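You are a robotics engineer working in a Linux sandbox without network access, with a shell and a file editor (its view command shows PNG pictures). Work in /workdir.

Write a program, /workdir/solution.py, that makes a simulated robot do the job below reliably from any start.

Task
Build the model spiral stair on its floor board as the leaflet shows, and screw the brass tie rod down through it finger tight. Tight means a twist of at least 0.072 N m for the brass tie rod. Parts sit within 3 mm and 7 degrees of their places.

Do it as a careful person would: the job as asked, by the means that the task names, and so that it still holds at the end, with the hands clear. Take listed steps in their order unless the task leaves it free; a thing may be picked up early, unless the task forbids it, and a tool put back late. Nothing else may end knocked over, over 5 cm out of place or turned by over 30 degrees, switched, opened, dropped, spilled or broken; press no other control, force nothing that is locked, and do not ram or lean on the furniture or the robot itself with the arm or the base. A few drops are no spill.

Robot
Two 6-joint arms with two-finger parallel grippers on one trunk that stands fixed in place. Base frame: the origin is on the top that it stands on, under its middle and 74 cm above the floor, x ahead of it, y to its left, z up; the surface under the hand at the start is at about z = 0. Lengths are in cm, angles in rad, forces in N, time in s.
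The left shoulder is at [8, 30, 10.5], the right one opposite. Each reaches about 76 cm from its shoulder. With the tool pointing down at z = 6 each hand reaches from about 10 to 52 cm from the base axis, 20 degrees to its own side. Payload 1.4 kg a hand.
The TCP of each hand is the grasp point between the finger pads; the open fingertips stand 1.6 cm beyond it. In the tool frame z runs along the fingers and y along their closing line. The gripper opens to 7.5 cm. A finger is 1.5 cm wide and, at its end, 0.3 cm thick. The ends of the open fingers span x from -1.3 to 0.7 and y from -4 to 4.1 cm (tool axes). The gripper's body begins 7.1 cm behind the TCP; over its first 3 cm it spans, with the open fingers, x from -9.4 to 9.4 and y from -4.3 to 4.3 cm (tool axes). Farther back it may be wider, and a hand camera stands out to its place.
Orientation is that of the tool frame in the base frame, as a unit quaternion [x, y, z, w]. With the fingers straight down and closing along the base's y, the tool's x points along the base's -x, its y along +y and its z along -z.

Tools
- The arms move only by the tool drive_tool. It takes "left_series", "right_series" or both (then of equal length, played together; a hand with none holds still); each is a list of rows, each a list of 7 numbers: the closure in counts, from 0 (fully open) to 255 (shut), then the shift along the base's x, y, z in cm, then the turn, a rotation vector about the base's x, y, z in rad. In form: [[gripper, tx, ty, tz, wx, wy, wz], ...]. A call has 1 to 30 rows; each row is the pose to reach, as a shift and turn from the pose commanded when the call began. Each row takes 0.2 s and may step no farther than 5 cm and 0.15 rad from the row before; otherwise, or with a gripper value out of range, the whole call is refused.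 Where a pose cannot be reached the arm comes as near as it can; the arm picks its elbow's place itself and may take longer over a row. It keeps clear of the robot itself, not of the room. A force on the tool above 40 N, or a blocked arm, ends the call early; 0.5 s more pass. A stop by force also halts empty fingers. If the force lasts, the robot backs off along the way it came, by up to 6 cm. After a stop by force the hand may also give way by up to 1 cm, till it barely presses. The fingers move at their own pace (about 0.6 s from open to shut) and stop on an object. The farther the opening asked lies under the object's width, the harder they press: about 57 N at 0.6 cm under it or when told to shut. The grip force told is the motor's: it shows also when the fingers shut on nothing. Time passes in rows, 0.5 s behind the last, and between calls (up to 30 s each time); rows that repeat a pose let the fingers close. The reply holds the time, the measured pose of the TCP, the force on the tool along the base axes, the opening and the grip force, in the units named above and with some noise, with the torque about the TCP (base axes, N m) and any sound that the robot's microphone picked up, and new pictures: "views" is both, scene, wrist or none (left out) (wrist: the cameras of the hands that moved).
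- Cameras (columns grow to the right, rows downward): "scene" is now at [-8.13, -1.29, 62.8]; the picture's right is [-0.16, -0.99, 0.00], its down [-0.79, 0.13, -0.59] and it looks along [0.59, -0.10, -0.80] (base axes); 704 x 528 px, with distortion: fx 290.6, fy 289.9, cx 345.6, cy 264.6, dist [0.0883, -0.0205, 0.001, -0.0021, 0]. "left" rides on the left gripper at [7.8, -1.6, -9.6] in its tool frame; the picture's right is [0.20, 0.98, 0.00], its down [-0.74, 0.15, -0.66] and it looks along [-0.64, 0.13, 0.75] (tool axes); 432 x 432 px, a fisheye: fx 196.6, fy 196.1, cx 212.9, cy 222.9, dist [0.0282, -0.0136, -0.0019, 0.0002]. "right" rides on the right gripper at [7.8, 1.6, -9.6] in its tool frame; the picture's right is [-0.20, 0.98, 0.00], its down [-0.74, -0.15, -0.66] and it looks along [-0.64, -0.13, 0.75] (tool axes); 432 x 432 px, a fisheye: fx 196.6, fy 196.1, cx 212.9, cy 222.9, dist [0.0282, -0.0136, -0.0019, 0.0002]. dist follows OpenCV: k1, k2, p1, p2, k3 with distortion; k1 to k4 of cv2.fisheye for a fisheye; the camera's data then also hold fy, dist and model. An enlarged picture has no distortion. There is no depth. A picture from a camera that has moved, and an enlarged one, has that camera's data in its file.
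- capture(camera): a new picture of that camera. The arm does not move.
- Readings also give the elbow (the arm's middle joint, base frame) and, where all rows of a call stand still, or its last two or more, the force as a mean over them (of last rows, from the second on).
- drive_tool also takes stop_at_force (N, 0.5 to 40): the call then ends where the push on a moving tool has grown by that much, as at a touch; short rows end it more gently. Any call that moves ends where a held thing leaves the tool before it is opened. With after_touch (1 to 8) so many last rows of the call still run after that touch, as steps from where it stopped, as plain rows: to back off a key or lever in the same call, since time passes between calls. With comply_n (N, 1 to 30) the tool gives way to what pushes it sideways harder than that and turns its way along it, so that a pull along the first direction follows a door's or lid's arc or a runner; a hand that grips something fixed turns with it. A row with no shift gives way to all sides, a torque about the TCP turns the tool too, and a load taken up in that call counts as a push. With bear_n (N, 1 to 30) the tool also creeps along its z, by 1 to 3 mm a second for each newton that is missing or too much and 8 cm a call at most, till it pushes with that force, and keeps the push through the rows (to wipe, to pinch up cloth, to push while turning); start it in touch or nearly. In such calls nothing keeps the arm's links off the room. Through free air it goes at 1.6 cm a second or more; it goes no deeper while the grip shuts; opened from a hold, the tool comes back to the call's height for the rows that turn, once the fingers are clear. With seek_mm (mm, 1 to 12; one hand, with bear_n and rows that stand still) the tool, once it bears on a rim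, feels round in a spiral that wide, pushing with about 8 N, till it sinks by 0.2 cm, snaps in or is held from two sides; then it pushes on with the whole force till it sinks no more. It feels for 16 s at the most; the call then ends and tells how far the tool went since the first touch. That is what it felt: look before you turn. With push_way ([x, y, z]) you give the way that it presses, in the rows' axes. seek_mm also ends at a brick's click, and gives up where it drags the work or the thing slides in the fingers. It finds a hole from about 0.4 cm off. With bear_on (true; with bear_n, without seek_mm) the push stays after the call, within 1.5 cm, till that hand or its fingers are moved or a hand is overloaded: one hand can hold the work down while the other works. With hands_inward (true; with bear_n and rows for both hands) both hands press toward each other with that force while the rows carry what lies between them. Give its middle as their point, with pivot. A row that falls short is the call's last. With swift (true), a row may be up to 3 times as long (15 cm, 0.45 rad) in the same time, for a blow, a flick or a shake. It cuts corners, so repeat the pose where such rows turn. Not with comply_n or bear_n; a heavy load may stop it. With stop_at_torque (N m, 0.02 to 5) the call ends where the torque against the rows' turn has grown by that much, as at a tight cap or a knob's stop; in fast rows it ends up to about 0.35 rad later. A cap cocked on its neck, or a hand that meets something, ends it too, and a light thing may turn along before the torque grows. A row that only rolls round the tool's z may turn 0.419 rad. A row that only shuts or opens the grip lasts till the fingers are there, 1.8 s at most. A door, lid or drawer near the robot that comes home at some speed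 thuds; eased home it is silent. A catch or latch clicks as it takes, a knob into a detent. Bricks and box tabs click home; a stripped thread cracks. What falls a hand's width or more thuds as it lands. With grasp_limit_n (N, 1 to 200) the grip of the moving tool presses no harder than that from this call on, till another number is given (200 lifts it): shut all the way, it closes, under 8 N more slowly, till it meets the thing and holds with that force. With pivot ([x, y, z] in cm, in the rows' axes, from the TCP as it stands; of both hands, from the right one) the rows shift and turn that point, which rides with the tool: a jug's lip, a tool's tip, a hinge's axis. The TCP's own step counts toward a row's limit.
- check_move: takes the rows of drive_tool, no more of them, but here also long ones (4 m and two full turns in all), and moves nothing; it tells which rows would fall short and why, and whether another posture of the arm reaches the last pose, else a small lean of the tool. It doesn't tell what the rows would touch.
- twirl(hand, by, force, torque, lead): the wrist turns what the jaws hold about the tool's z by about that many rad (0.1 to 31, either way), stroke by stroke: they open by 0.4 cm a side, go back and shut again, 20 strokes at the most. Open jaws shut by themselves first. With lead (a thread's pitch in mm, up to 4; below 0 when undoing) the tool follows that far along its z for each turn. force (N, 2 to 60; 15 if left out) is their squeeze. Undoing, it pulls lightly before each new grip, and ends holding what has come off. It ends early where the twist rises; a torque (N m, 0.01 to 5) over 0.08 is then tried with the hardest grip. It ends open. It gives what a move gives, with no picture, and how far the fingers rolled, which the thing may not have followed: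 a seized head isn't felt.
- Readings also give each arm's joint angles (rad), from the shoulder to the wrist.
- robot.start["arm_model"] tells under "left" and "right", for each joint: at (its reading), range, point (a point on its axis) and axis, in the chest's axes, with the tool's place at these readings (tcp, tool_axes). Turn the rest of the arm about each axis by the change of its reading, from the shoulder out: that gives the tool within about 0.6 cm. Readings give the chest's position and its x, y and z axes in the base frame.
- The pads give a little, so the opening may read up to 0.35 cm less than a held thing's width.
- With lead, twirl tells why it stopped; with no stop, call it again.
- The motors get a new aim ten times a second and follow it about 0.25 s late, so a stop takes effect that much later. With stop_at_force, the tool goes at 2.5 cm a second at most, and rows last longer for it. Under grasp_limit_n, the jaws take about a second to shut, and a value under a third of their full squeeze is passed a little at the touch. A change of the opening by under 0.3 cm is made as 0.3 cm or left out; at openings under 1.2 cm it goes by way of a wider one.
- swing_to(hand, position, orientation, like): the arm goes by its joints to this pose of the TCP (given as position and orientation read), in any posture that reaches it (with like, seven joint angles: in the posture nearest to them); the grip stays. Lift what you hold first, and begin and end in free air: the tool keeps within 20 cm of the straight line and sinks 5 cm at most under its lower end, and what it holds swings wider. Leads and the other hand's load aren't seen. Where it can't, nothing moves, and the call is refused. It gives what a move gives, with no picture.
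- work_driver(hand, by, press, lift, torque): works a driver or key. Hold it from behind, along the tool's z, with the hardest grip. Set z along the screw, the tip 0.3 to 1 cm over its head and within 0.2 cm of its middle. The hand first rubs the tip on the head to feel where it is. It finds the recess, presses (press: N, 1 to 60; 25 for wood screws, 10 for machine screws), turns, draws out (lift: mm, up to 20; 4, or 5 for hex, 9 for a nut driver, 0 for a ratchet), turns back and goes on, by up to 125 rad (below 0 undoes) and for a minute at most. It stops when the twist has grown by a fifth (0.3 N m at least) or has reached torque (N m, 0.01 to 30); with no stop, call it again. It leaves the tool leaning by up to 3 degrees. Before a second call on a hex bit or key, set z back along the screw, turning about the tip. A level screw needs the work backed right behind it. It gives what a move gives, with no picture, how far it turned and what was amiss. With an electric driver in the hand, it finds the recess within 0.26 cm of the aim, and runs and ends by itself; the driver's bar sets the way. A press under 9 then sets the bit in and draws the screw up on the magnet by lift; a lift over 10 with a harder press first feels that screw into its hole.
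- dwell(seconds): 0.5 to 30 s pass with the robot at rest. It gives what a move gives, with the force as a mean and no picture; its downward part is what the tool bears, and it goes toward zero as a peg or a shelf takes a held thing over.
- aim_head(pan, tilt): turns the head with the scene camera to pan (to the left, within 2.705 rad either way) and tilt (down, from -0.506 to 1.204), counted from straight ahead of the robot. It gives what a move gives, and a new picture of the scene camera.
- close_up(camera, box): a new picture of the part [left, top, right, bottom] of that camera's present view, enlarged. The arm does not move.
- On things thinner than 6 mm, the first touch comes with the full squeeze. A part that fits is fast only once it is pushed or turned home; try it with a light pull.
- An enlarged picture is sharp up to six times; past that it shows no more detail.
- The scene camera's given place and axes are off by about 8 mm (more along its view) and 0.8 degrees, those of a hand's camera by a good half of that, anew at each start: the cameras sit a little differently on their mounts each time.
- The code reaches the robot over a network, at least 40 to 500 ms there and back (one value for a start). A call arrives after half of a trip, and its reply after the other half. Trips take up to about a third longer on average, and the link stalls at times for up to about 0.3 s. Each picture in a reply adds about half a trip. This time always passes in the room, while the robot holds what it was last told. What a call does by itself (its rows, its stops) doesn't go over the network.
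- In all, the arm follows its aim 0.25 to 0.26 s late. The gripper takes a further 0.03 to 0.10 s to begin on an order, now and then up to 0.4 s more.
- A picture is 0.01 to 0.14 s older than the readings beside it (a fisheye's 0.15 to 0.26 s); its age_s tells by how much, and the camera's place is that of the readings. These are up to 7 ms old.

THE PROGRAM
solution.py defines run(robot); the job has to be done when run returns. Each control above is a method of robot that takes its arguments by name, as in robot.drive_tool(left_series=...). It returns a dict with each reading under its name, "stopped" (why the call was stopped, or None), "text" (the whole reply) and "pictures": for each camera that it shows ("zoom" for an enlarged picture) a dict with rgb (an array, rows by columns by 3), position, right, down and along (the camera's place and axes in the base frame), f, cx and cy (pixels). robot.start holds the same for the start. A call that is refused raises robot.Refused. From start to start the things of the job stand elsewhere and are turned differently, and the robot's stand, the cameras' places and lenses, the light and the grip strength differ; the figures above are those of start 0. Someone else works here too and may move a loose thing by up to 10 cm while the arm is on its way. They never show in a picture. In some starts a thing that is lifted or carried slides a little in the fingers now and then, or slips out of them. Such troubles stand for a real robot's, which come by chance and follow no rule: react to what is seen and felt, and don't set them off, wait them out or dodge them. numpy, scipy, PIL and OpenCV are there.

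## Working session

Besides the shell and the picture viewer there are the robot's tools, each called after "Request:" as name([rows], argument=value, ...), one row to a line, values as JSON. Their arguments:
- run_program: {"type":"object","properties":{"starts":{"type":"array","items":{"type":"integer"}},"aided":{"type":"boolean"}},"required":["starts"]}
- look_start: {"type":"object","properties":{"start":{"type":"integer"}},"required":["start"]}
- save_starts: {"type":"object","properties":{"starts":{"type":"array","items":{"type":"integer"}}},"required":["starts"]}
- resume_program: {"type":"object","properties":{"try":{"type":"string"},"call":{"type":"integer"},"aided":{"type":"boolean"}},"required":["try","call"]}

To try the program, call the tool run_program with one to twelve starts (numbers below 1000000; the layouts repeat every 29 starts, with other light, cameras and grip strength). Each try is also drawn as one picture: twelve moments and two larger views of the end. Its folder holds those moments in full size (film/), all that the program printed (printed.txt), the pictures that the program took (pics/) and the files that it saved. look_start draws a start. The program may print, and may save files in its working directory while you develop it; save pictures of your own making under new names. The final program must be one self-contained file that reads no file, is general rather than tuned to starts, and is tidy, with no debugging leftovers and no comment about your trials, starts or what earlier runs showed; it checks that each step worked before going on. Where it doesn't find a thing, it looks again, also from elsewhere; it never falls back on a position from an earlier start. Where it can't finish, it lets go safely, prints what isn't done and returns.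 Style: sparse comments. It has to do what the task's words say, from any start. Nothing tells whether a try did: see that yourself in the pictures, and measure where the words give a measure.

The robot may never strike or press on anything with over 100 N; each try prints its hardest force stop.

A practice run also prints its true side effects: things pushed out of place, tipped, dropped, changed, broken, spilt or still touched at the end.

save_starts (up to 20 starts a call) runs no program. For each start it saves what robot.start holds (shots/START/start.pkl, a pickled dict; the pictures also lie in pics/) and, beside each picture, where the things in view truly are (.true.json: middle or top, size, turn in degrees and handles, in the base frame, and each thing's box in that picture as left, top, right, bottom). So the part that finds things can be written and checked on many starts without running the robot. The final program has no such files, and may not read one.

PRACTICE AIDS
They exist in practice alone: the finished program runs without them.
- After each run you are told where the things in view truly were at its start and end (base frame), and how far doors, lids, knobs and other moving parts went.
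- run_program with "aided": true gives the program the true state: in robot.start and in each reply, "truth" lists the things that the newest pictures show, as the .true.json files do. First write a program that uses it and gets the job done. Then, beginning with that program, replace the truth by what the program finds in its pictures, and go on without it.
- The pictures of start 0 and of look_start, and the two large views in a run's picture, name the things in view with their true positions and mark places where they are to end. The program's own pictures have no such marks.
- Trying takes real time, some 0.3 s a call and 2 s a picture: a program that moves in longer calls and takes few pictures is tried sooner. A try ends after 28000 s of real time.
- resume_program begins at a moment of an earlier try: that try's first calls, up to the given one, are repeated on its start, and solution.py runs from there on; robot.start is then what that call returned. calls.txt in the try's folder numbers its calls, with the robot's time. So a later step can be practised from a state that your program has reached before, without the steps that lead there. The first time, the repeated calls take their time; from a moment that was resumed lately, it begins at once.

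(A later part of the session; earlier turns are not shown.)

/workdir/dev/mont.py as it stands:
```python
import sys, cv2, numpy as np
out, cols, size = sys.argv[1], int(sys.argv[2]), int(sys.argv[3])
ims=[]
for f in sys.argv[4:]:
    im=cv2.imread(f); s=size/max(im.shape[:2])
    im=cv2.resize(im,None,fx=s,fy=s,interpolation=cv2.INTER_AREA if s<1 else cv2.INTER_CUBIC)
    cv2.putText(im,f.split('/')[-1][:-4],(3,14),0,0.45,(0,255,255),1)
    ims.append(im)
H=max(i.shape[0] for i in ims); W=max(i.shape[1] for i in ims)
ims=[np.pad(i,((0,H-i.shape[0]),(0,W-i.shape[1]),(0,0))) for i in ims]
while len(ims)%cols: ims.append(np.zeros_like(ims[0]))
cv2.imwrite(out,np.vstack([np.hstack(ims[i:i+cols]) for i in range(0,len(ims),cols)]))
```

```bash
cd /workdir; cat src/c_models.py; cat src/b_vis.py
```

```text
# ---------------------------------------------------------------- the parts and the gripper

STEP_TURN, RISE, SPIGOT = math.radians(30), 1.49, 0.6
FIRST_TURN, FLOOR_Z, PEDESTAL_Z = math.radians(150), 2.0, 3.19
TREADS, HUB = 9, 1.507
HUB_MIDDLE = HUB / 2 * UP
TOP = PEDESTAL_Z + (TREADS + 1) * RISE
ROD_SHAFT, ROD_FOOT, ROD_REST, STAND_Z = 15.8, 0.6, 2.75, 5.4
ROD_LYING = pose(about(1, 1.53), [-9, 0, 0.15])


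def capped(top, side):
    return lambda n: top if n[2] > 0.3 else side


def bore(z):
    return Solid(turned([(0.222, z - 0.01), (0.222, z + 0.003)], 20), BORE)


def spigot(z, turn):
    profile = [(0.503, z), (0.503, z + SPIGOT - 0.125), (0.396, z + SPIGOT)]
    return [Solid(turned(profile, 4, turn + np.pi / 4), capped(STEEL, SHINY)), bore(z + SPIGOT)]


def hub(z0, z1, paint=BLACK):
    return Solid(turned([(0.993, z0), (0.993, z1 - 0.055), (0.946, z1)]), paint)


def plate(a0, a1):
    arc = np.linspace(a0, a1, 2 + int((a1 - a0) / 0.1))
    return [Solid([polar(r, a, z) for z in heights for r, angles in ((5.61, arc), (0.62, (a0, a1))) for a in angles], paint)
            for heights, paint in (((0.12, 0.34), capped(WOOD, EDGE)), ((0, 0.12), BLACK))]


def railing(posts, angles, heights):
    line = [polar(6.0, a, z) for a, z in zip(angles, heights)]
    solids = [Solid(tube(a, b, 0.139, 20), WOOD) for a, b in zip(line, line[1:])]
    for a in posts:
        solids.append(Solid(tube(polar(6.0, a, 0.3), polar(6.0, a, np.interp(a, angles, heights)), 0.094, 20), BLACK))
        solids.append(Solid(block([5.5, 6.12], [-0.13, 0.13], [0, 0.3]) @ rz(a).T, BLACK, outline=False))
    return solids


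def tread_model():
    angles = np.linspace(-0.236, 0.236, 5)
    return ([hub(0, HUB)] + spigot(HUB, STEP_TURN) + plate(-STEP_TURN / 2, STEP_TURN / 2)
            + railing([0], angles, 5.785 + RISE * angles / STEP_TURN))


def landing_model():
    angles = np.r_[np.linspace(-0.236, 0.264, 5), np.linspace(0.39, 1.01, 6)]
    return ([hub(0, HUB, capped(SLATE, BLACK)), bore(HUB)] + plate(-STEP_TURN / 2, 2 * STEP_TURN)
            + railing([0, 0.436, 0.873], angles, np.minimum(5.785 + RISE * angles / STEP_TURN, 6.55)))


def board_model():
    mat = block([3.4, 6.77], [-1.08, 1.08], [FLOOR_Z, FLOOR_Z + 0.05]) @ rz(math.radians(115.4)).T
    return [Solid(block([-9, 9], [-8.98, 8.93], [0, FLOOR_Z]), capped(FLOOR, PLINTH)),
            Solid(block([7.97, 9], [-9, 8.97], [FLOOR_Z, 6.27]), WALL),
            Solid(block([-2.03, 7.97], [-9, -7.95], [FLOOR_Z, 6.27]), WALL),
            Solid(mat, RED),
            Solid(turned([(1.285, FLOOR_Z), (1.285, FLOOR_Z + 0.22), (0.95, FLOOR_Z + 0.25)]), BLACK),
            hub(FLOOR_Z, PEDESTAL_Z + 0.015)] + spigot(PEDESTAL_Z + 0.015, FIRST_TURN)


@functools.lru_cache(None)
def gripper_model(gap):
    tip = [[0.4, -0.038, 1.6], [0.4, 0.259, 1.6], [-0.894, -0.072, 1.312], [-0.894, 0.078, 1.312]]
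    middle = [[0.409, 0.093, -0.951], [0.409, 0.746, -0.951], [-2.955, 0.075, -0.951], [-2.955, 0.375, -0.951]]
    root = [[0.45, 0.29, -4.8], [0.444, 2.405, -4.8], [-6.46, 0.326, -4.8], [-6.46, 2.2, -4.8]]
    carrier = block([-8.5, 0.7], [0.1, 2.5], [-7, -4.6])
    solids = [Solid((np.array(points) + [0, gap / 2, 0]) * [1, side, 1], HAND, outline)
              for side in (-1, 1) for points, outline in ((tip + middle, True), (middle + root, True), (carrier, False))]
    return solids + [Solid(block([-9.4, 0.9], [-4.5, 4.5], [-10, -6.3]), HAND, outline=False)]


def rod_model():
    shaft = [(0.19, 0.25 - ROD_SHAFT), (0.19, 0)]
    knob = [(0.74, 0), (0.8, 0.07), (0.8, 1.12), (0.28, 1.29)]
    finial = [(0.28, 1.29), (0.44, 1.58), (0.44, 1.86), (0.07, 2.2)]
    point = Solid(turned([(0.07, 0), (0.18, 0.25)], 24), BLACK, outline=False)
    return [Solid(turned(profile, 24) + ROD_SHAFT * UP, BRASS) for profile in (shaft, knob, finial)] + [point]


def stand_model():
    return [Solid(block([-2, 2], [-2, 2], [0.5, STAND_Z]), BLOCK), Solid(block([-2.9, 2.9], [-2.9, 2.9], [0, 0.5]), BLOCK)]


def seat(level):
    """Where the part of this level belongs, in the board's frame."""
    return pose(rz(FIRST_TURN + level * STEP_TURN), [0, 0, PEDESTAL_Z + level * RISE])


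def dots(solids, cell):
    """Balls, as rows of place and radius, that cover the solids' surfaces."""
    points = []
    for s in solids:
        corners = s.points[ConvexHull(s.points).simplices]
        n = int(2 * s.radius / cell * 2) + 2
        mix = np.array([[i, j, n - i - j] for i in range(n + 1) for j in range(n + 1 - i)]) / n
        points.append((mix @ corners).reshape(-1, 3))
    points = np.vstack(points)
    points = points[points[:, 2] > 0.01]
    _, group = np.unique(np.floor(points / cell + 0.5), axis=0, return_inverse=True)
    count = np.bincount(group.ravel())
    return np.c_[np.stack([np.bincount(group.ravel(), c) / count for c in points.T], 1), np.full(len(count), 0.35 * cell)]


def carried(T, balls):
    return np.c_[apply(T, balls[:, :3]), balls[:, 3]]


def placed(solids, T):
    """The solids moved by T, to be joined to others as one model."""
    copies = [copy.copy(s) for s in solids]
    for s in copies:
        s.points, s.centre, s.normals = apply(T, s.points), apply(T, s.centre), s.normals @ T[:3, :3].T
        s.offsets = s.offsets + s.normals @ T[:3, 3]
    return copies
# ---------------------------------------------------------------- solids

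TABLE, BLACK, WOOD, EDGE, STEEL, SHINY, FLOOR, PLINTH, WALL, RED, BRASS, HAND, BLOCK, BORE, SLATE = range(15)
COLOURS = np.array([[170, 170, 170], [38, 36, 36], [160, 105, 45], [130, 78, 28], [135, 135, 138], [0, 0, 0],
                    [170, 105, 42], [70, 38, 15], [110, 105, 105], [135, 45, 50], [135, 100, 25], [42, 42, 42],
                    [165, 135, 85], [15, 15, 15], [60, 60, 64]], float)


class Solid:
    """A convex solid; paint gives a face's material from its normal."""

    def __init__(self, points, paint, outline=True):
        self.points = np.array(points, float)
        self.outline = outline
        hull = ConvexHull(self.points)
        planes, face = [], []
        for e in hull.equations:
            same = [i for i, p in enumerate(planes) if np.abs(p - e).max() < 1e-6]
            if not same:
                planes.append(e)
            face.append(same[0] if same else len(planes) - 1)
        planes = np.array(planes)
        self.normals, self.offsets = planes[:, :3], -planes[:, 3]
        self.material = np.array([paint(n) if callable(paint) else paint for n in self.normals])
        edges = []
        for s, (tri, near) in enumerate(zip(hull.simplices, hull.neighbors)):
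            for k in range(3):
                if face[s] < face[near[k]]:
                    edges.append([tri[k - 1], tri[k - 2], face[s], face[near[k]]])
        self.edges = np.array(edges)
        self.sharp = (self.normals[self.edges[:, 2]] * self.normals[self.edges[:, 3]]).sum(1) < 0.82
        self.centre = (self.points.min(0) + self.points.max(0)) / 2
        self.radius = np.linalg.norm(self.points - self.centre, axis=1).max()


def ring(r, z, n=40, turn=0.0):
    a = turn + np.arange(n) * 2 * np.pi / n
    r = r / math.sqrt(math.cos(np.pi / n)) if n > 4 else r * math.sqrt(2)
    return np.c_[r * np.cos(a), r * np.sin(a), np.full(n, z)]


def turned(profile, n=40, turn=0.0):
    return np.vstack([ring(r, z, n, turn) for r, z in profile])


def block(x, y, z):
    return np.array([[a, b, c] for a in x for b in y for c in z], float)


def tube(a, b, r, n=12):
    d = np.array(b, float) - a
    w = d / np.linalg.norm(d)
    u = np.cross(w, [0.31, 0.95, 0.02] if abs(w[2]) > 0.8 else [0, 0, 1.0])
    u /= np.linalg.norm(u)
    return turned([(r, 0), (r, np.linalg.norm(d))], n) @ np.array([u, np.cross(w, u), w]) + a


def polar(r, angle, z):
    return np.array([r * math.cos(angle), r * math.sin(angle), z])


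def cast(bodies, eye, rays):
    """First hit of unit rays: distance, material, and an id of the face."""
    n = len(rays)
    depth, material, ident = np.full(n, np.inf), np.zeros(n, int), np.full(n, -1)
    for b, (solids, T) in enumerate(bodies):
        o, v = T[:3, :3].T @ (eye - T[:3, 3]), rays @ T[:3, :3]
        c = np.array([s.centre for s in solids]) - o
        near = (c * c).sum(1) - (v @ c.T) ** 2 < np.array([s.radius for s in solids]) ** 2
        for k in np.flatnonzero(near.any(0)):
            s, i = solids[k], np.flatnonzero(near[:, k])
            slope = v[i] @ s.normals.T
            slope[np.abs(slope) < 1e-12] = 1e-12
            t = (s.offsets - s.normals @ o) / slope
            enter = np.where(slope < 0, t, -np.inf)
            face, first = enter.argmax(1), enter.max(1)
            hit = (first < np.where(slope > 0, t, np.inf).min(1)) & (first > 0) & (first < depth[i])
            i, face = i[hit], face[hit]
            depth[i], material[i], ident[i] = first[hit], s.material[face], (b * 1000 + k) * 1000 + face
    return depth, material, ident


# ---------------------------------------------------------------- pictures

def table_colour(rgb):
    """The commonest bright and greyish colour of a picture."""
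    c = np.asarray(rgb, float)[::3, ::3, :3].reshape(-1, 3)
    c = c[(np.ptp(c, axis=1) < 0.25 * c.max(1)) & (c.max(1) > 70)]
    return np.median(c[c.sum(1) >= np.percentile(c.sum(1), 40)], axis=0)


class View:
    """A picture, balanced to the table's colour, with its camera."""

    def __init__(self, picture, white):
        p = picture
        self.rgb = (np.asarray(p['rgb'])[:, :, :3] * (COLOURS[TABLE] / white)).astype(np.float32)
        self.h, self.w = self.rgb.shape[:2]
        self.T = pose(ortho(np.array([p['right'], p['down'], p['along']], float).T), p['position'])
        self.f, self.c = np.array([p['f'], p.get('fy') or p['f']]), np.array([p['cx'], p['cy']])
        self.fisheye = p.get('model') == 'fisheye'
        self.k = np.array(p['dist'], float) if p.get('dist') is not None else np.zeros(5)

    @property
    def eye(self):
        return self.T[:3, 3]

    def moved(self, T):
        view = copy.copy(self)
        view.T = T @ self.T
        return view

    def project(self, X):
        c = (np.asarray(X, float) - self.eye) @ self.T[:3, :3]
        k = self.k
        if self.fisheye:
            r = np.hypot(c[..., 0], c[..., 1]) + 1e-9
            a = np.arctan2(r, c[..., 2])
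            s = np.minimum(a * a, 2.5)
            m = c[..., :2] * (a * (1 + s * (k[0] + s * (k[1] + s * (k[2] + s * k[3])))) / r)[..., None]
        else:
            m = c[..., :2] / np.maximum(c[..., 2:], 1e-3)
            x, y = m[..., 0], m[..., 1]
            s = np.minimum(x * x + y * y, 3.0)
            m = m * (1 + s * (k[0] + s * (k[1] + s * k[4])))[..., None] + np.stack(
                [2 * k[2] * x * y + k[3] * (s + 2 * x * x), k[2] * (s + 2 * y * y) + 2 * k[3] * x * y], -1)
        return m * self.f + self.c

    def rays(self, uv):
        m = ((np.asarray(uv, float) - self.c) / self.f).reshape(-1, 1, 2)
        if self.fisheye:
            m = cv2.fisheye.undistortPoints(m, np.eye(3), self.k)
        elif self.k.any():
            m = cv2.undistortPoints(m, np.eye(3), self.k)
        return unit(np.c_[m.reshape(-1, 2), np.ones(len(m))]) @ self.T[:3, :3].T

    def inside(self, uv, margin=2.0):
        ok = (uv >= margin).all(-1) & (uv[..., 0] < self.w - 1 - margin) & (uv[..., 1] < self.h - 1 - margin)
        if self.fisheye:
            ok &= np.linalg.norm(uv - self.c, axis=-1) < 0.505 * self.w - margin
        return ok

    def sample(self, uv, image=None):
        uv = np.asarray(uv, np.float32)
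        flat = uv.reshape(-1, 2)
        pad = np.zeros((-len(flat) % 512, 2), np.float32)
        image = self.rgb if image is None else image
        out = cv2.remap(image, np.vstack([flat, pad]).reshape(-1, 512, 2), None, cv2.INTER_LINEAR,
                        borderMode=cv2.BORDER_REPLICATE)
        return out.reshape(-1, *image.shape[2:])[:len(flat)].reshape(*uv.shape[:-1], *image.shape[2:])


# ---------------------------------------------------------------- fitting a model's edges to pictures

def contour(solids, T, view, others, spacing):
    """Points on the model's edges that should show, with the colour step expected across each."""
    eye = T[:3, :3].T @ (view.eye - T[:3, 3])
    ends, info = [], []
    for k, s in enumerate(solids):
        if s.outline:
            front = s.normals @ eye > s.offsets
            a, b = front[s.edges[:, 2]], front[s.edges[:, 3]]
            e = np.flatnonzero((a != b) | (a & b & s.sharp))
            ends.append(s.points[s.edges[e, :2]])
            info.append(np.c_[np.full(len(e), k), s.edges[e], (a & b)[e]])
    ends, info = np.vstack(ends), np.vstack(info)
    world = ends @ T[:3, :3].T + T[:3, 3]
    span = np.linalg.norm(unit(world[:, 0] - view.eye) - unit(world[:, 1] - view.eye), axis=1) * view.f[0]
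    count = np.diff(np.floor(np.r_[0, np.cumsum(span)] / spacing)).astype(int)
    e = np.repeat(np.arange(len(ends)), count)
    share = ((np.arange(len(e)) - np.repeat(np.cumsum(count) - count, count) + 0.5) / count[e])[:, None]
    X = world[e, 0] * (1 - share) + world[e, 1] * share
    keep = view.inside(view.project(X))
    e, share, X = e[keep], share[keep], X[keep]
    if len(e) == 0:
        return None
    along = unit(world[e, 1] - world[e, 0])
    ray, far = unit(X - view.eye), np.linalg.norm(X - view.eye, axis=1)
    side = unit(np.cross(along, ray) + 1e-12)
    uv = view.project(X)
    tangent = unit(view.project(X + 0.01 * along) - uv + 1e-12)
    normal = np.c_[-tangent[:, 1], tangent[:, 0]]
    gain = ((view.project(X + 0.01 * side) - uv) * normal).sum(1) * 100
    normal *= np.where(gain < 0, -1, 1)[:, None]
    crease = info[e, 5] == 1
    off = side * np.where(crease, 2.5 / (np.abs(gain) + 1e-6), np.minimum(1.5 / (np.abs(gain) + 1e-6), 0.12))[:, None]
    depth, material, ident = (a.reshape(3, -1) for a in cast(
        [(solids, T)] + list(others), view.eye, np.vstack([ray, unit(X - off - view.eye), unit(X + off - view.eye)])))
    faces = np.sort(info[e, :1] * 1000 + info[e, 3:5], axis=1)
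    step = COLOURS[material[2]] - COLOURS[material[1]]
    step[(material[1:] == SHINY).any(0)] = np.nan
    own = (ident[1:] >= 0) & (ident[1:] < 1000000)
    keep = (depth[0] > far - 0.04) & ~(np.linalg.norm(step, axis=1) < 48) & own.any(0)
    keep &= (own | (depth[1:] > far - 0.15)).all(0)
    keep &= ~crease | (np.sort(ident[1:].T, axis=1) == faces).all(1)
    if not keep.any():
        return None
    return dict(local=((X - T[:3, 3]) @ T[:3, :3])[keep], normal=normal[keep], step=step[keep],
                solid=info[e, 0][keep], ends=info[e, 1:3][keep], share=share[keep], material=material[1:, keep].T)


def find_edges(view, uv, normal, step, reach):
    """Offsets along the normals to the best matching colour steps, and their strengths."""
    stride = max(1.0, reach / 14)
    n = int(np.ceil(reach / stride)) + 2
    s = np.arange(-n, n + 1) * stride
    tangent = np.c_[normal[:, 1], -normal[:, 0]]
    line = uv[:, None] + s[:, None] * normal[:, None]
    image = view.rgb if stride < 1.5 else cv2.GaussianBlur(view.rgb, (0, 0), 0.45 * stride)
    profile = sum(view.sample(line + t * stride * tangent[:, None], image) for t in (-1.2, 0, 1.2)) / 3
    grad = profile[:, 2:] - profile[:, :-2]
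    size = np.linalg.norm(grad, axis=2) + 1e-6
    score = np.where(np.isnan(step[:, :1]), 0.6 * size, (grad * unit(step)[:, None]).sum(2))
    score = np.where(view.inside(line[:, 1:-1], 1), np.maximum(score, 0) ** 2 / size, 0)
    mid = score[:, 1:-1]
    peak = (mid >= score[:, :-2]) & (mid > score[:, 2:])
    i = (np.minimum(mid, 60) ** 0.7 * mid ** 0.3 * peak * np.exp(-0.7 * (s[2:-2] / reach) ** 2)).argmax(1) + 1
    rows = np.arange(len(uv))
    a, b, c = score[rows, i - 1], score[rows, i], score[rows, i + 1]
    offset = s[i + 1] + stride * np.clip(0.5 * (a - c) / np.minimum(a - 2 * b + c, -1e-6), -0.5, 0.5)
    return offset, np.where(peak[rows, i - 1], b, 0)


def fit(solids, T, views, others=(), reach=0.4, prior=None, sigma=(1, 1, 1, 0.15, 0.15, 0.15)):
    """Pose of a model in the views, searched from reach cm down; also the share and number of agreeing edge points."""
    prior = T if prior is None else prior
    stiff = np.diag(1 / np.square(sigma))
    middle = apply(T, np.mean([s.centre for s in solids], axis=0))
    density = [view.f[0] / max(np.linalg.norm(middle - view.eye), 8.0) for view in views]
    finest = 2.2 / max(density)
    for span in np.geomspace(max(reach, finest), finest, 2 + max(0, int(math.log(reach / finest) / 0.6))):
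        found = []
        for view, per_cm in zip(views, density):
            c = contour(solids, T, view, others, np.clip(per_cm / 10, 2, 5))
            if c:
                pixels = np.clip(span * per_cm, 2.2, 36)
                uv = view.project(apply(T, c['local']))
                offset, strength = find_edges(view, uv, c['normal'], c['step'], pixels)
                sure = ~np.isnan(c['step'][:, 0])
                weight = np.clip((strength - 5) / 20, 0, 1) * np.where(sure, 1, 0.5 * (span < 0.1))
                lit = view.sample(uv + np.array([-3, 3])[:, None, None] * c['normal']).sum(2).max(0) > 200
                found.append((view, c['local'], c['normal'], uv + offset[:, None] * c['normal'], weight, sure, lit,
                              np.geomspace(pixels * 0.7, max(0.6, pixels * 0.15), 5), max(1.2, 0.025 * per_cm)))
        if sum(f[5].sum() for f in found) < 8:
            return T, 0.0, 0
        for k in range(5):
            H, g = stiff.copy(), stiff @ between(T, prior)
            agree = against = 0
            for view, local, normal, target, weight, sure, lit, scales, close in found:
                lever = local @ T[:3, :3].T
                uv = view.project(lever + T[:3, 3] + np.vstack([np.zeros(3), np.eye(3) * 1e-3])[:, None])
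                G = ((uv[1:] - uv[0]) * normal).sum(2).T * 1e3
                J = np.c_[G, np.cross(lever, G)]
                r = ((target - uv[0]) * normal).sum(1)
                w = weight / (1 + (r / scales[k]) ** 2) ** 2 / (4 * scales[k] ** 2)
                H += (J.T * w) @ J
                g += J.T @ (w * r)
                met = (np.abs(r) < close) & (weight > 0.1)
                agree += int((sure & met).sum())
                against += (sure & ~met) @ np.where(lit, 1, 0.3)
            T = nudge(T, np.linalg.solve(H, g))
    return T, agree / (agree + against), agree
```

```bash
cd /workdir; R=runs/059_start160; python3 dev/mont.py /tmp/w/m1.png 2 900 $R/d0559_sightrod.jpg $R/d0567_sightrod.jpg $R/d0575_sightrod.jpg $R/d0661_sightrod.jpg $R/d0560_far.jpg $R/d0568_far.jpg; grep -n "def fit_rod" -A32 src/*.py | cut -d- -f3- | head -60
```

```text
src/f_1world.py:76:def fit_rod(L, views, others, reach, **options):
    """Fits the rod from several places along its own axis, where its long edges give no hold."""
    fits = []
    for slide in np.linspace(-reach, reach, 1 + 2 * int(reach / 0.25)) if reach >= 0.25 else [0]:
        T = fit(ROD.solids, L @ pose(None, slide * UP), views, others, min(reach, 0.6), **options)[0]
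        fits.append(fit(ROD.solids, T, views, others, 0.15, **options))
    return max(fits, key=lambda f: f[2])


def laid_flat(T, eye):
    """The rod's pose with both ends slid along their lines of sight to where they rest on the table."""
    ends = np.outer([0, ROD_SHAFT], UP)
    heights, rays = apply(ROD_LYING, ends)[:, 2:], apply(T, ends) - eye
    tip, knob = eye + rays * (heights - eye[2]) / rays[:, 2:]
    R = rz(math.atan2(knob[1] - tip[1], knob[0] - tip[0])) @ ROD_LYING[:3, :3]
    return pose(R, knob - R @ ends[1])


class World:
    """The board, the stack on it (in the board's frame), the loose parts and the rod."""
    CELLS = np.array([[x, y, 0.5] for x in range(4, 54, 2) for y in range(-84, 86, 2)])

    def __init__(self, link):
        self.link = link
        self.arms = [Arm(link, side) for side in ('left', 'right')]
        self.board = self.rod = self.stand = self.leaflet = self.held = self.whole = None
        self.stack, self.parts = [], []
        self.tight = self.done = self.upset = self.rod_drawn = False
        self.back = 44.0
        self.unseen = np.ones(len(self.CELLS))
        self.scene_fix = np.eye(4)

    @property
```

View /tmp/w/m1.png

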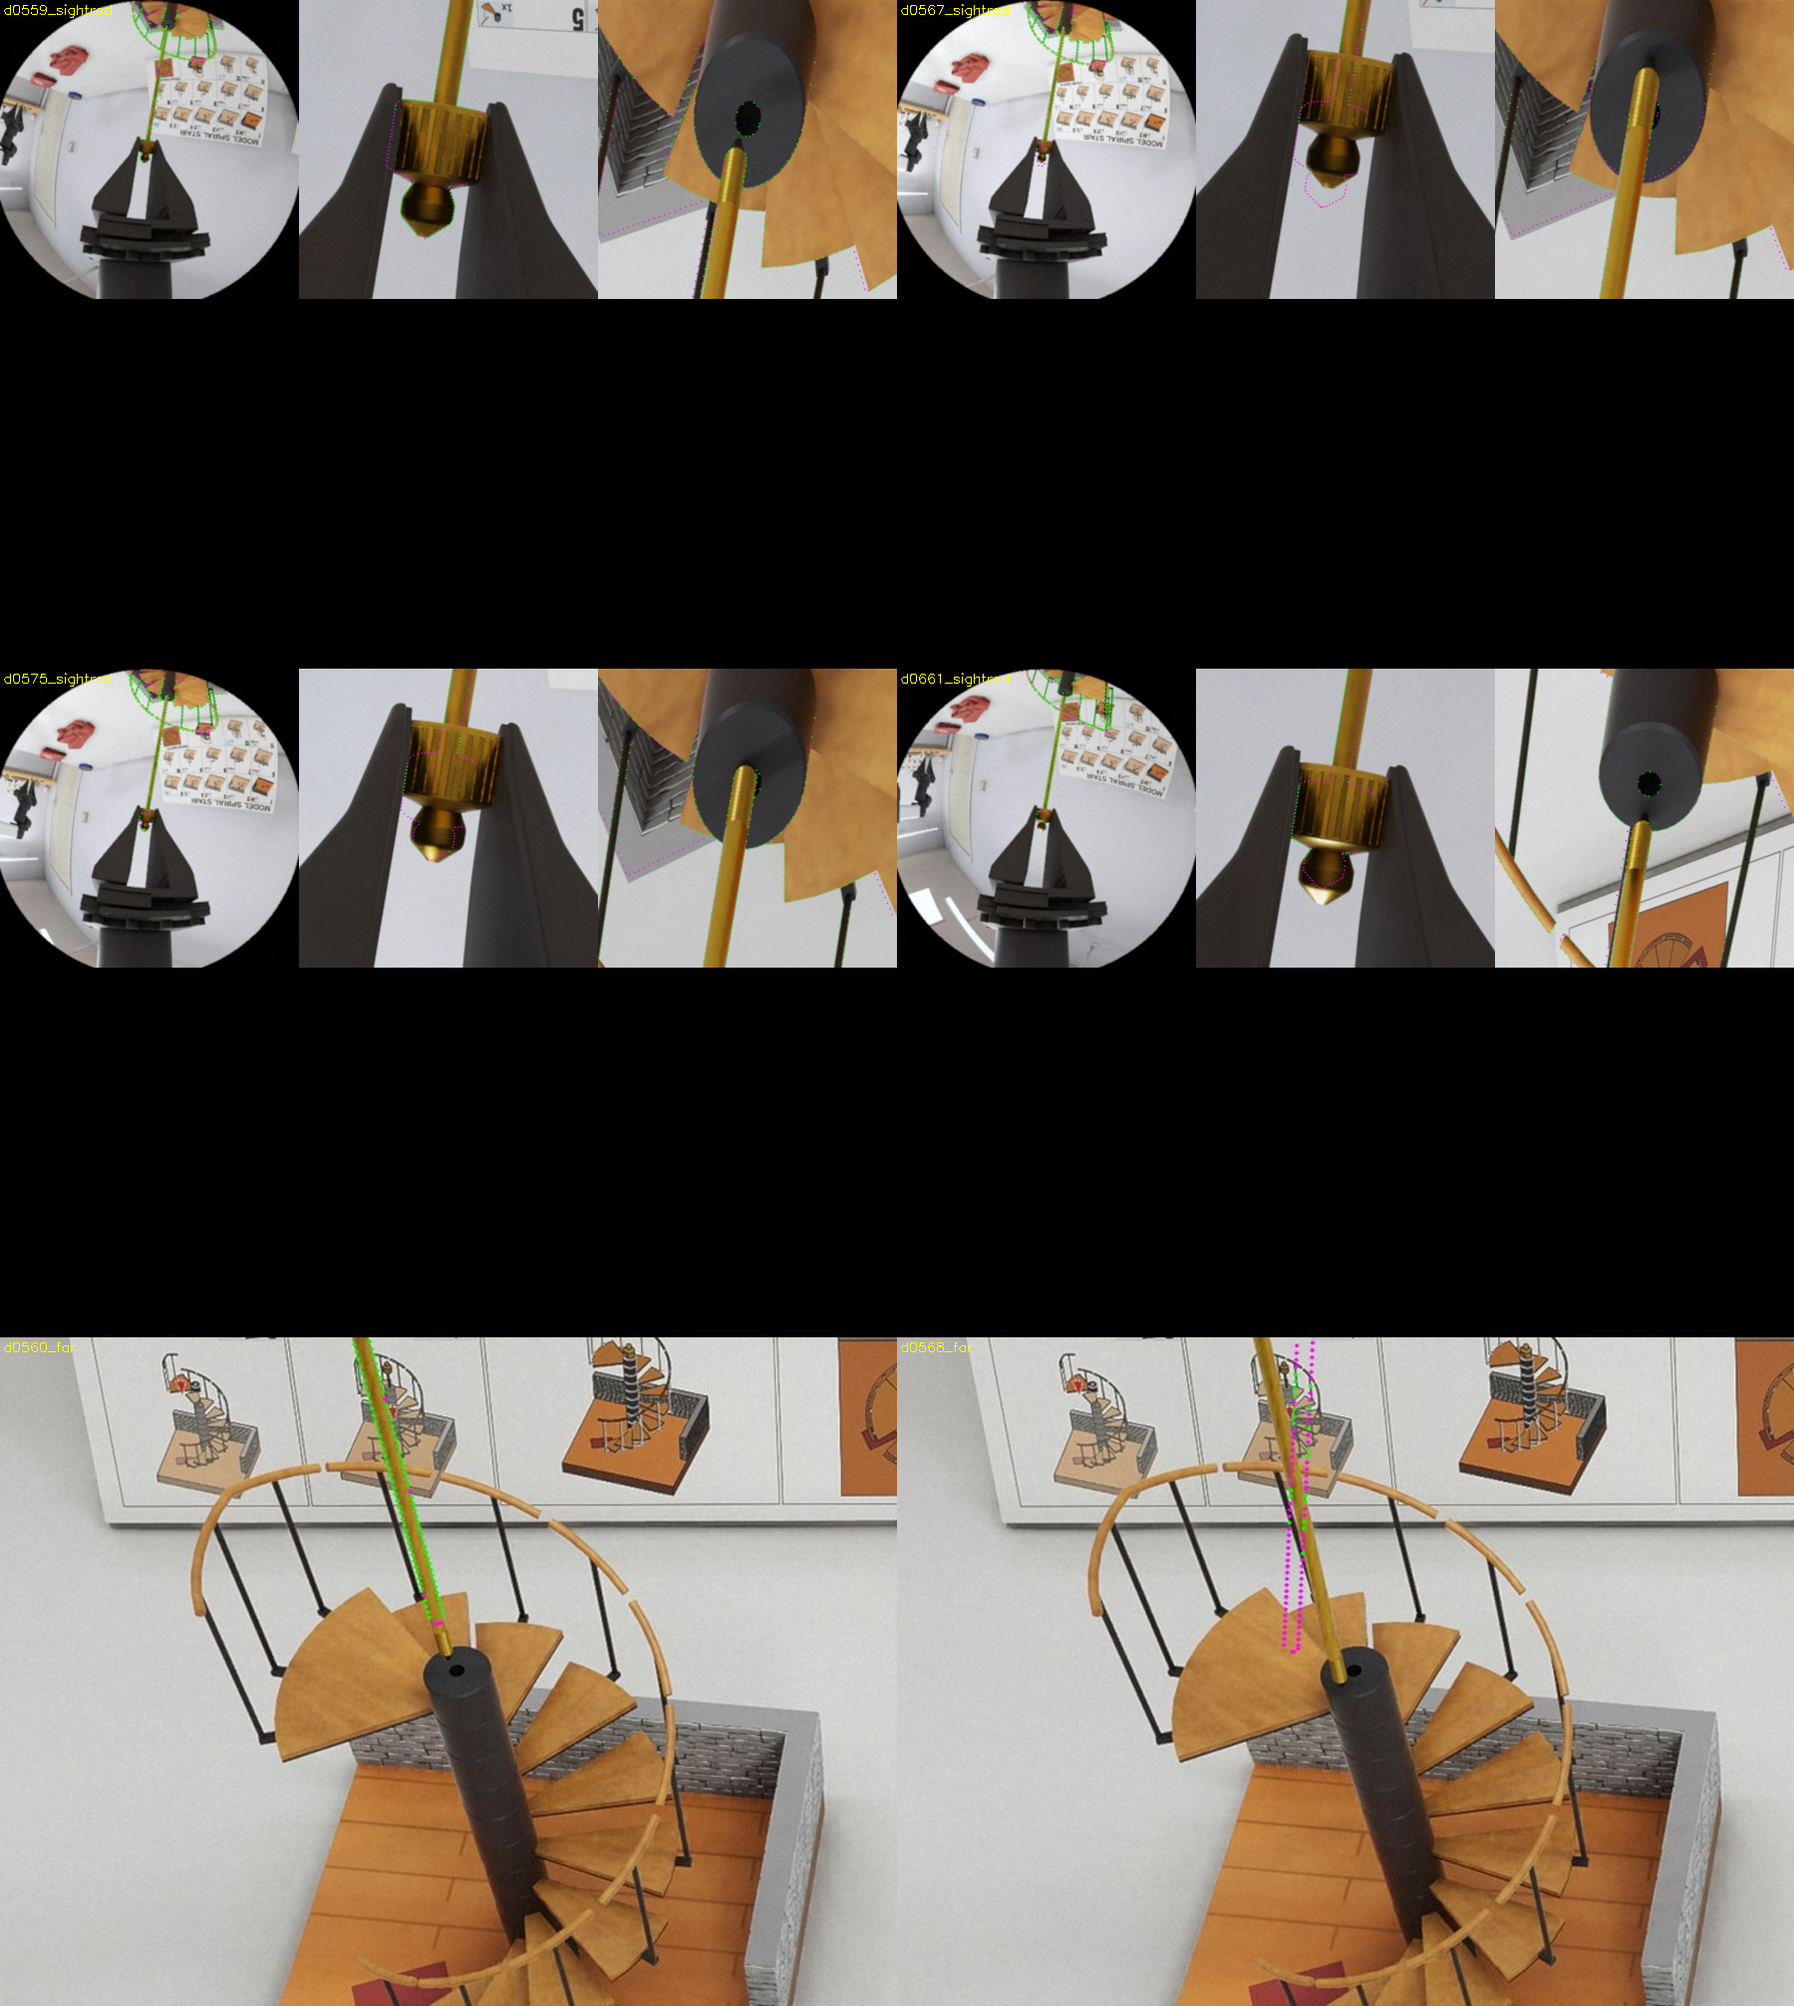

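```bash
cd /workdir; R=runs/059_start161; python3 dev/mont.py /tmp/w/m1.png 2 900 $R/d0457_sightrod.jpg $R/d0464_sightrod.jpg $R/d0472_sightrod.jpg $R/d0486_sightrod.jpg $R/d0492_sightrod.jpg; python3 dev/mont.py /tmp/w/m2.png 4 450 $R/d0458_far.jpg $R/d0465_far.jpg $R/d0473_far.jpg $R/d0487_far.jpg; python3 - <<'E'
import cv2,numpy as np
a=cv2.imread('/tmp/w/m1.png');b=cv2.imread('/tmp/w/m2.png')
cv2.imwrite('/tmp/w/m1.png',np.vstack([a,b]))
E
```

```text
(no output)
```

View /tmp/w/m1.png

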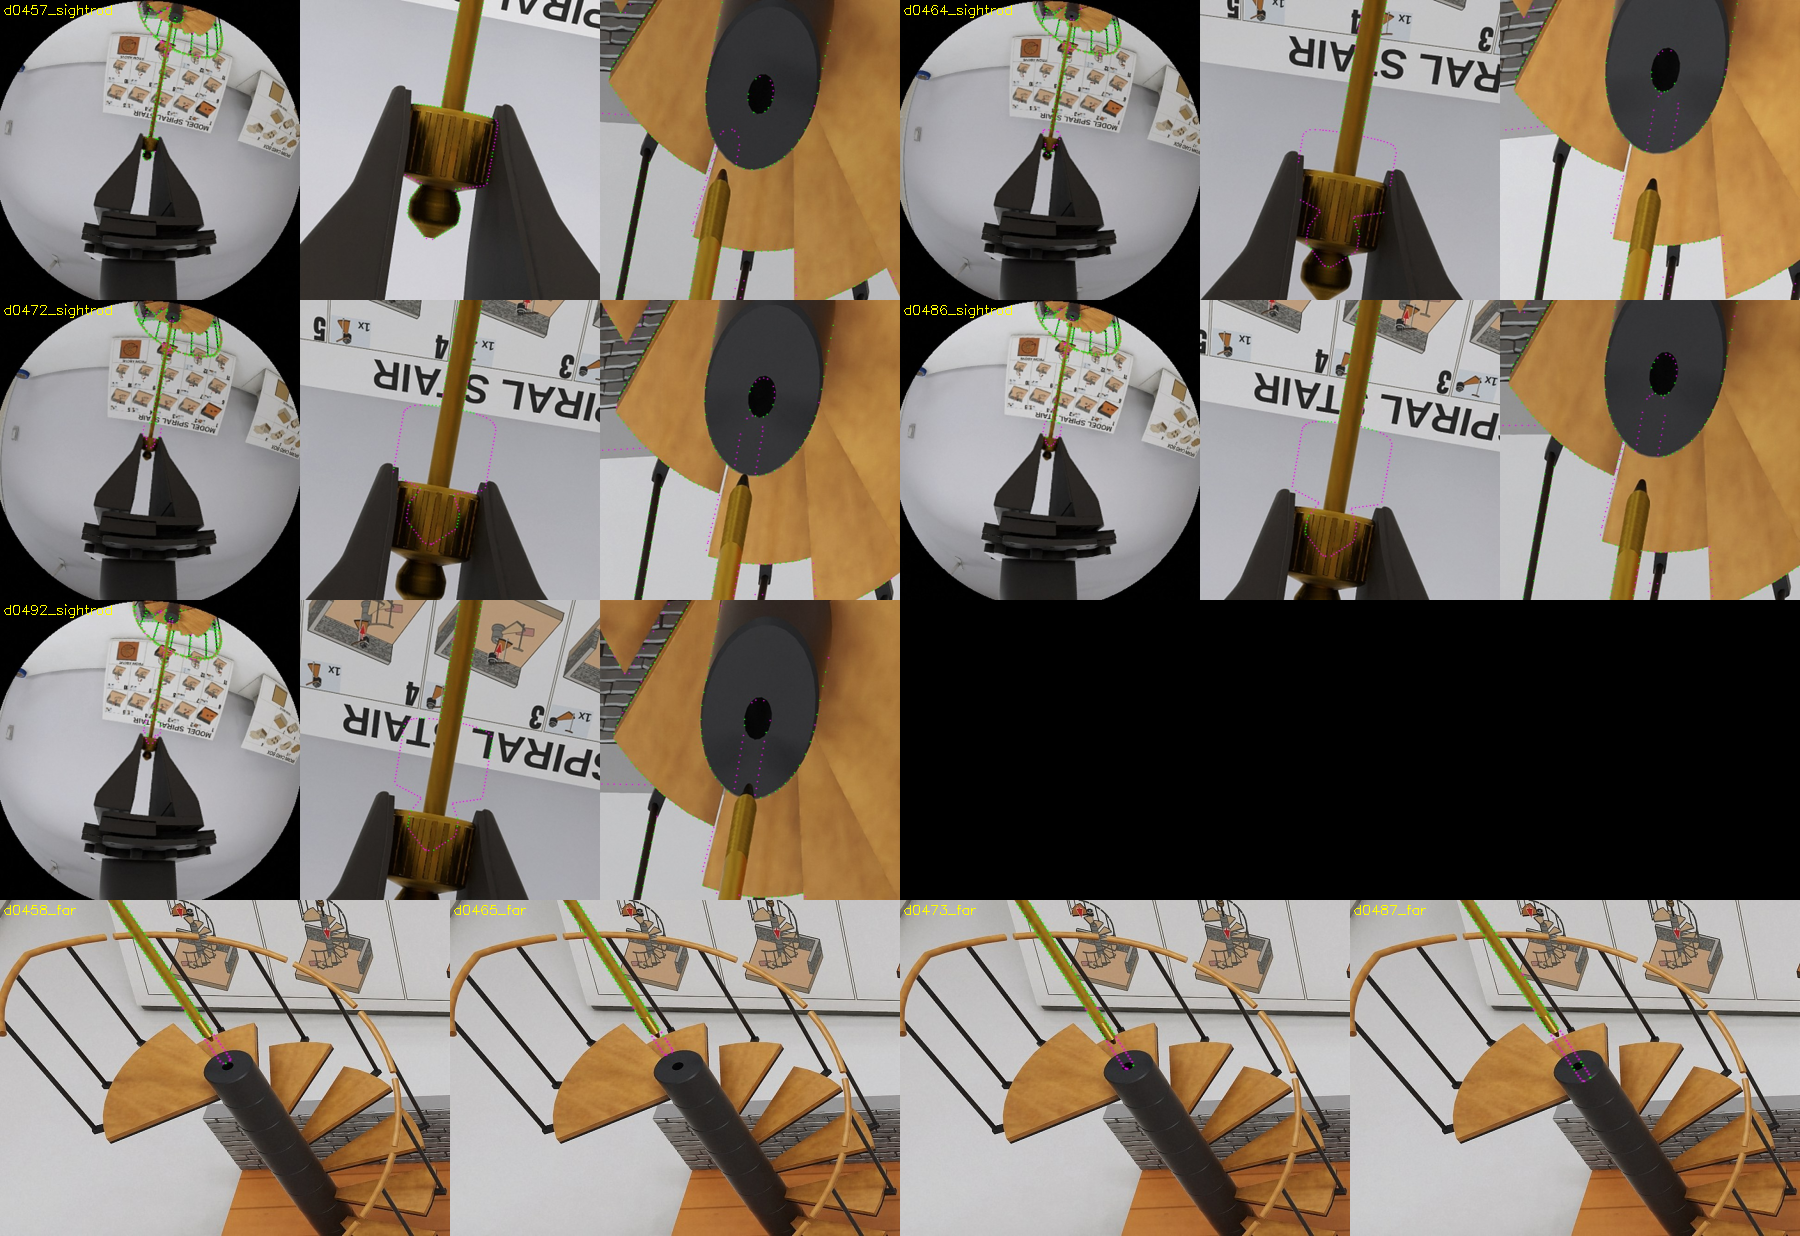

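```bash
cd /workdir; R=runs/059_start165; sed -n 575,632p $R/log.txt | cut -c1-220; ls $R | grep -E "d04[3-7]" | tr '\n' ' '; grep -E "^ *(4[3-7][0-9])\b" $R/calls.txt | cut -c1-200
```

```text
[423 598s]    top [ 0.22  0.4  -0.38  1.05  0.31 -0.19]
[423 598s] sight: part in seat [ 2.43 -0.07  7.26 -0.01  3.    1.55] 0.825 0.75 innov [ 0.68 -0.74  0.37 -0.27 -0.13 -0.02] F [-1.3 -2.9 -1.6]
[423 598s]     settle [ 0.99  1.47  1.74 -2.82 -0.14  0.  ]
[424 601s]       pulse [  3.34  18.06 -27.85  21.5    7.92   1.33] got [  6.4   14.92 -25.25  19.87  13.18   2.32] slack [12.79 22.1  26.8  15.69 20.75 11.5 ]
[424 601s]     settle [ 0.86  1.1   0.79 -2.08  0.32 -0.04]
[425 602s]       pulse [  0.    21.67 -31.92  24.72   1.69   0.  ] got [  1.73  21.46 -30.2   22.99   4.77  -1.04] slack [ 0.   23.99 28.36 16.67 17.59  0.  ]
[425 602s]     settle [ 0.27  0.31  0.89 -1.22  0.32 -0.12]
[426 604s]       pulse [  0.    18.88 -29.84  24.23   0.    -1.32] got [  1.14  25.58 -41.24  31.29   0.21  -4.53] slack [ 0.   24.11 29.4  17.71  0.   15.32]
[426 604s]     settle [ 0.1  -0.7  -0.21 -0.37  0.1  -0.43]
[427 605s]       pulse [0.   0.   0.   2.19 3.26 6.58] got [ 0.83 -0.32  0.24  0.11  2.61  2.49] slack [ 0.    0.    0.   13.47 15.75 10.91]
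[427 605s]     settle [ 0.08 -0.56 -0.25 -0.32  0.2  -0.31]
[428 607s]       pulse [0.   0.   0.   0.   3.24 8.34] got [-0.49  0.25 -0.12  0.11  0.97  9.29] slack [ 0.    0.    0.    0.   16.14 13.37]
[430 607s]    top [ 0.19 -0.01 -0.41  0.48  0.12 -0.09]
[430 607s] sight: part in seat [-0.53 -0.61  8.82 -0.3   0.7  -0.16] 0.911 0.792 innov [ 0.52  0.36 -0.35 -0.31 -0.12 -0.17] F [ 0.1 -0.2 -1.4]
[430 607s]     settle [ 0.06 -1.4   0.18  0.    0.28  0.3 ]
[431 610s]       pulse [ 0.    0.    0.    5.22  0.   -8.37] got [ 0.66  0.02 -0.03  4.32  0.54 -2.89] slack [ 0.    0.    0.   16.47  0.   13.39]
[431 610s]     settle [ 0.43 -0.36  0.26  0.25  0.27  0.11]
[433 610s]    top [ 0.21 -0.18 -0.2   0.49  0.13 -0.1 ]
[433 610s] sight: part in seat [ 0.4  -0.41  8.43 -0.22  0.4  -0.35] 0.904 0.8 innov [-0.05 -0.02 -0.27 -0.12 -0.11 -0.12] F [1.3 0.6 0. ]
[434 612s]       lower 0.6 [ 0.   17.25  0.    0.    0.    0.  ] got [ 0.1  16.22 -0.37  0.23  0.15  0.84]
[435 614s]       lower 0.286 [0.   8.21 0.   0.   0.   0.  ] got [0.03 4.29 0.27 0.35 0.53 0.43]
[436 616s]       lower 0.129 [0.   3.71 0.   0.   0.   0.  ] got [ 0.73  0.    0.3   0.13 -0.23  0.35]
[437 618s]       lower 0.622 [ 0.   17.81  0.    0.    0.    0.  ] got [-0.42  5.11 -1.72  0.49  1.34 -0.28]
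[440 618s]    top [ 0.01  0.   -0.1   0.29  0.05 -0.06]
[440 618s] sight: part in seat [ 0.41  0.1   0.47 -0.12 -0.22  0.09] 0.897 0.822 innov [-0.61  0.24  0.64  0.75  0.21  0.21] F [-0.6 -0.8  1.1]
[443 621s]    top [ 0.1   0.14 -0.3   0.45  0.14 -0.07]
[443 621s] sight: part in seat [ 0.16  0.1   0.03 -0.37  0.35  0.6 ] 0.9 0.807 innov [-0.06 -0.31 -0.01 -0.54 -0.01 -0.01] F [ 0.7 -0.3 -0.4]
[443 621s] SEATED 9 -0.373
[443 621s] STATE 0443
[443 621s] rod plan 8.876 left tilt 0.8 yaw 20.0
[443 621s] route right 2 [[26.0, -2.0, 26.0], [21.0, -54.0, 26.0]]
[445 630s] TEXT heard: thud, thud
[446 632s] route left 1 [[17.0, 33.0, 21.0]]
[449 635s]    detect False rod in its stand 0.759 [  20.13   34.84   -0.26 -179.32    0.44    0.49] 0.838 171
[449 635s]    detect False rod in its stand 0.591 [25.4  37.72 -0.09 73.35 -0.28 -0.24] 0.332 59
[449 635s]    detect False rod in its stand 0.583 [22.57 36.17 -0.22 -4.73 -0.41 -0.08] 0.458 88
[449 635s]    detect False rod in its stand 0.55 [20.16 34.84 -0.31 90.83  0.52  0.57] 0.836 168
[449 635s]    detect True rod in its stand 0.76 [20.13 34.84 -0.25  0.72  0.32  0.43] 0.833 169
[449 635s]    detect True rod in its stand 0.591 [25.4  37.72 -0.09 73.35 -0.28 -0.24] 0.332 59
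[449 635s]    detect True rod in its stand 0.588 [ 22.62  36.2   -0.25 175.57  -0.42  -0.08] 0.462 88
[449 635s] rack [ 4.48 -4.48  4.19  1.16 -1.67 -0.  ]
[451 635s] rod [-1.24 -0.36 -2.62 -1.39  2.58  3.56] 0.948
[452 639s]     settle [ 1.52 -1.2  -2.27  0.21  0.69 -0.31]
[453 641s]       pulse [ 9.29 16.07  0.    0.    0.    0.  ] got [-3.06 19.85  0.54 -0.49 -5.67 -1.7 ] slack [12.23 17.46  0.    0.    0.    0.  ]
[453 641s]     settle [-0.18 -1.14  0.5   0.55 -0.43 -0.19]
[454 642s]       pulse [ 6.95 -4.85  0.    0.    0.    0.  ] got [-6.08 -9.37 -0.15  0.32 -7.96 -4.26] slack [18.23 17.9   0.    0.    0.    0.  ]
[454 642s]     settle [ 0.56 -0.83 -0.62  0.6   0.07 -0.03]
[455 644s]       pulse [5.79 4.22 0.   0.   0.   0.  ] got [ 3.63  7.19 -0.21 -0.15 -1.8  -0.01] slack [22.   15.19  0.    0.    0.    0.  ]
[455 644s]     settle [-0.25 -0.13  0.23  0.74 -0.3   0.25]
[457 646s] gripped rod 1.47 16.7
[461 649s] rod held [ 6.4   0.66 -2.87  2.61  1.97  2.72] 0.936 1.47
[461 649s] threading [-70. -70.]
[462 649s]    watch [  16.29    5.     16.6  -118.15   -0.07   -1.01] 0.091 76
[462 649s] route left 2 [[22.0, 20.0, 38.0], [16.0, 7.0, 37.0]]
[467 657s] rod held [-1.95 -0.    1.87  1.41  0.    1.2 ] 0.888 1.47
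[470 657s] sight rod [ -0.04   0.31   1.34 104.19   1.41  -3.99] mouth [ 0.    0.01 18.09] knob [0.25 0.06 1.24] 0.919 0.197 innov [ 1.47 -0.87 -6.42 -0.64 -0.92 -3.87] F [-1.5 -0.9  2.3]
[470 657s] SETBACK the tie rod or the column is not to be seen sight_rod:2318 < insert_rod:2440 < advance:2661 < proceed:2686 < work:2709
[470 657s] STATE 0470
d0430_sight.jpg d0433_sight.jpg d0440_sight.jpg d0443_sight.jpg d0449_rack.jpg d0451_rod.jpg d0461_rodheld.jpg d0462_watch.jpg d0467_rodheld.jpg d0470_sightrod.jpg d0478_find.jpg 430 607.2 s close_up
431 609.6 s drive_tool
432 609.7 s capture
433 610.0 s close_up
434 612.5 s drive_tool
435 614.2 s drive_tool
436 615.9 s drive_tool
437 617.6 s drive_tool
438 618.5 s drive_tool
439 618.6 s capture
440 618.9 s close_up
441 620.9 s drive_tool
442 621.1 s capture
443 621.3 s close_up
444 623.4 s check_move
445 630.1 s drive_tool
446 631.6 s drive_tool
447 631.8 s check_move
448 635.2 s drive_tool
449 635.4 s capture
450 635.8 s capture
451 636.1 s close_up
452 639.1 s drive_tool
453 640.6 s drive_tool
454 642.1 s drive_tool
455 643.6 s drive_tool
456 644.6 s drive_tool
457 645.7 s drive_tool
458 649.2 s drive_tool
459 649.3 s capture
460 649.6 s close_up
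461 649.9 s close_up
462 650.8 s close_up
463 651.3 s check_move
464 657.2 s drive_tool
465 657.4 s capture
466 657.6 s close_up
467 657.9 s close_up
468 658.7 s capture
469 659.0 s close_up
470 659.3 s close_up
471 660.2 s check_move
472 666.9 s drive_tool
473 668.5 s drive_tool
474 668.7 s capture
475 669.2 s close_up
476 671.0 s close_up
477 672.7 s close_up
478 674.5 s close_up
479 675.0 s close_up
```

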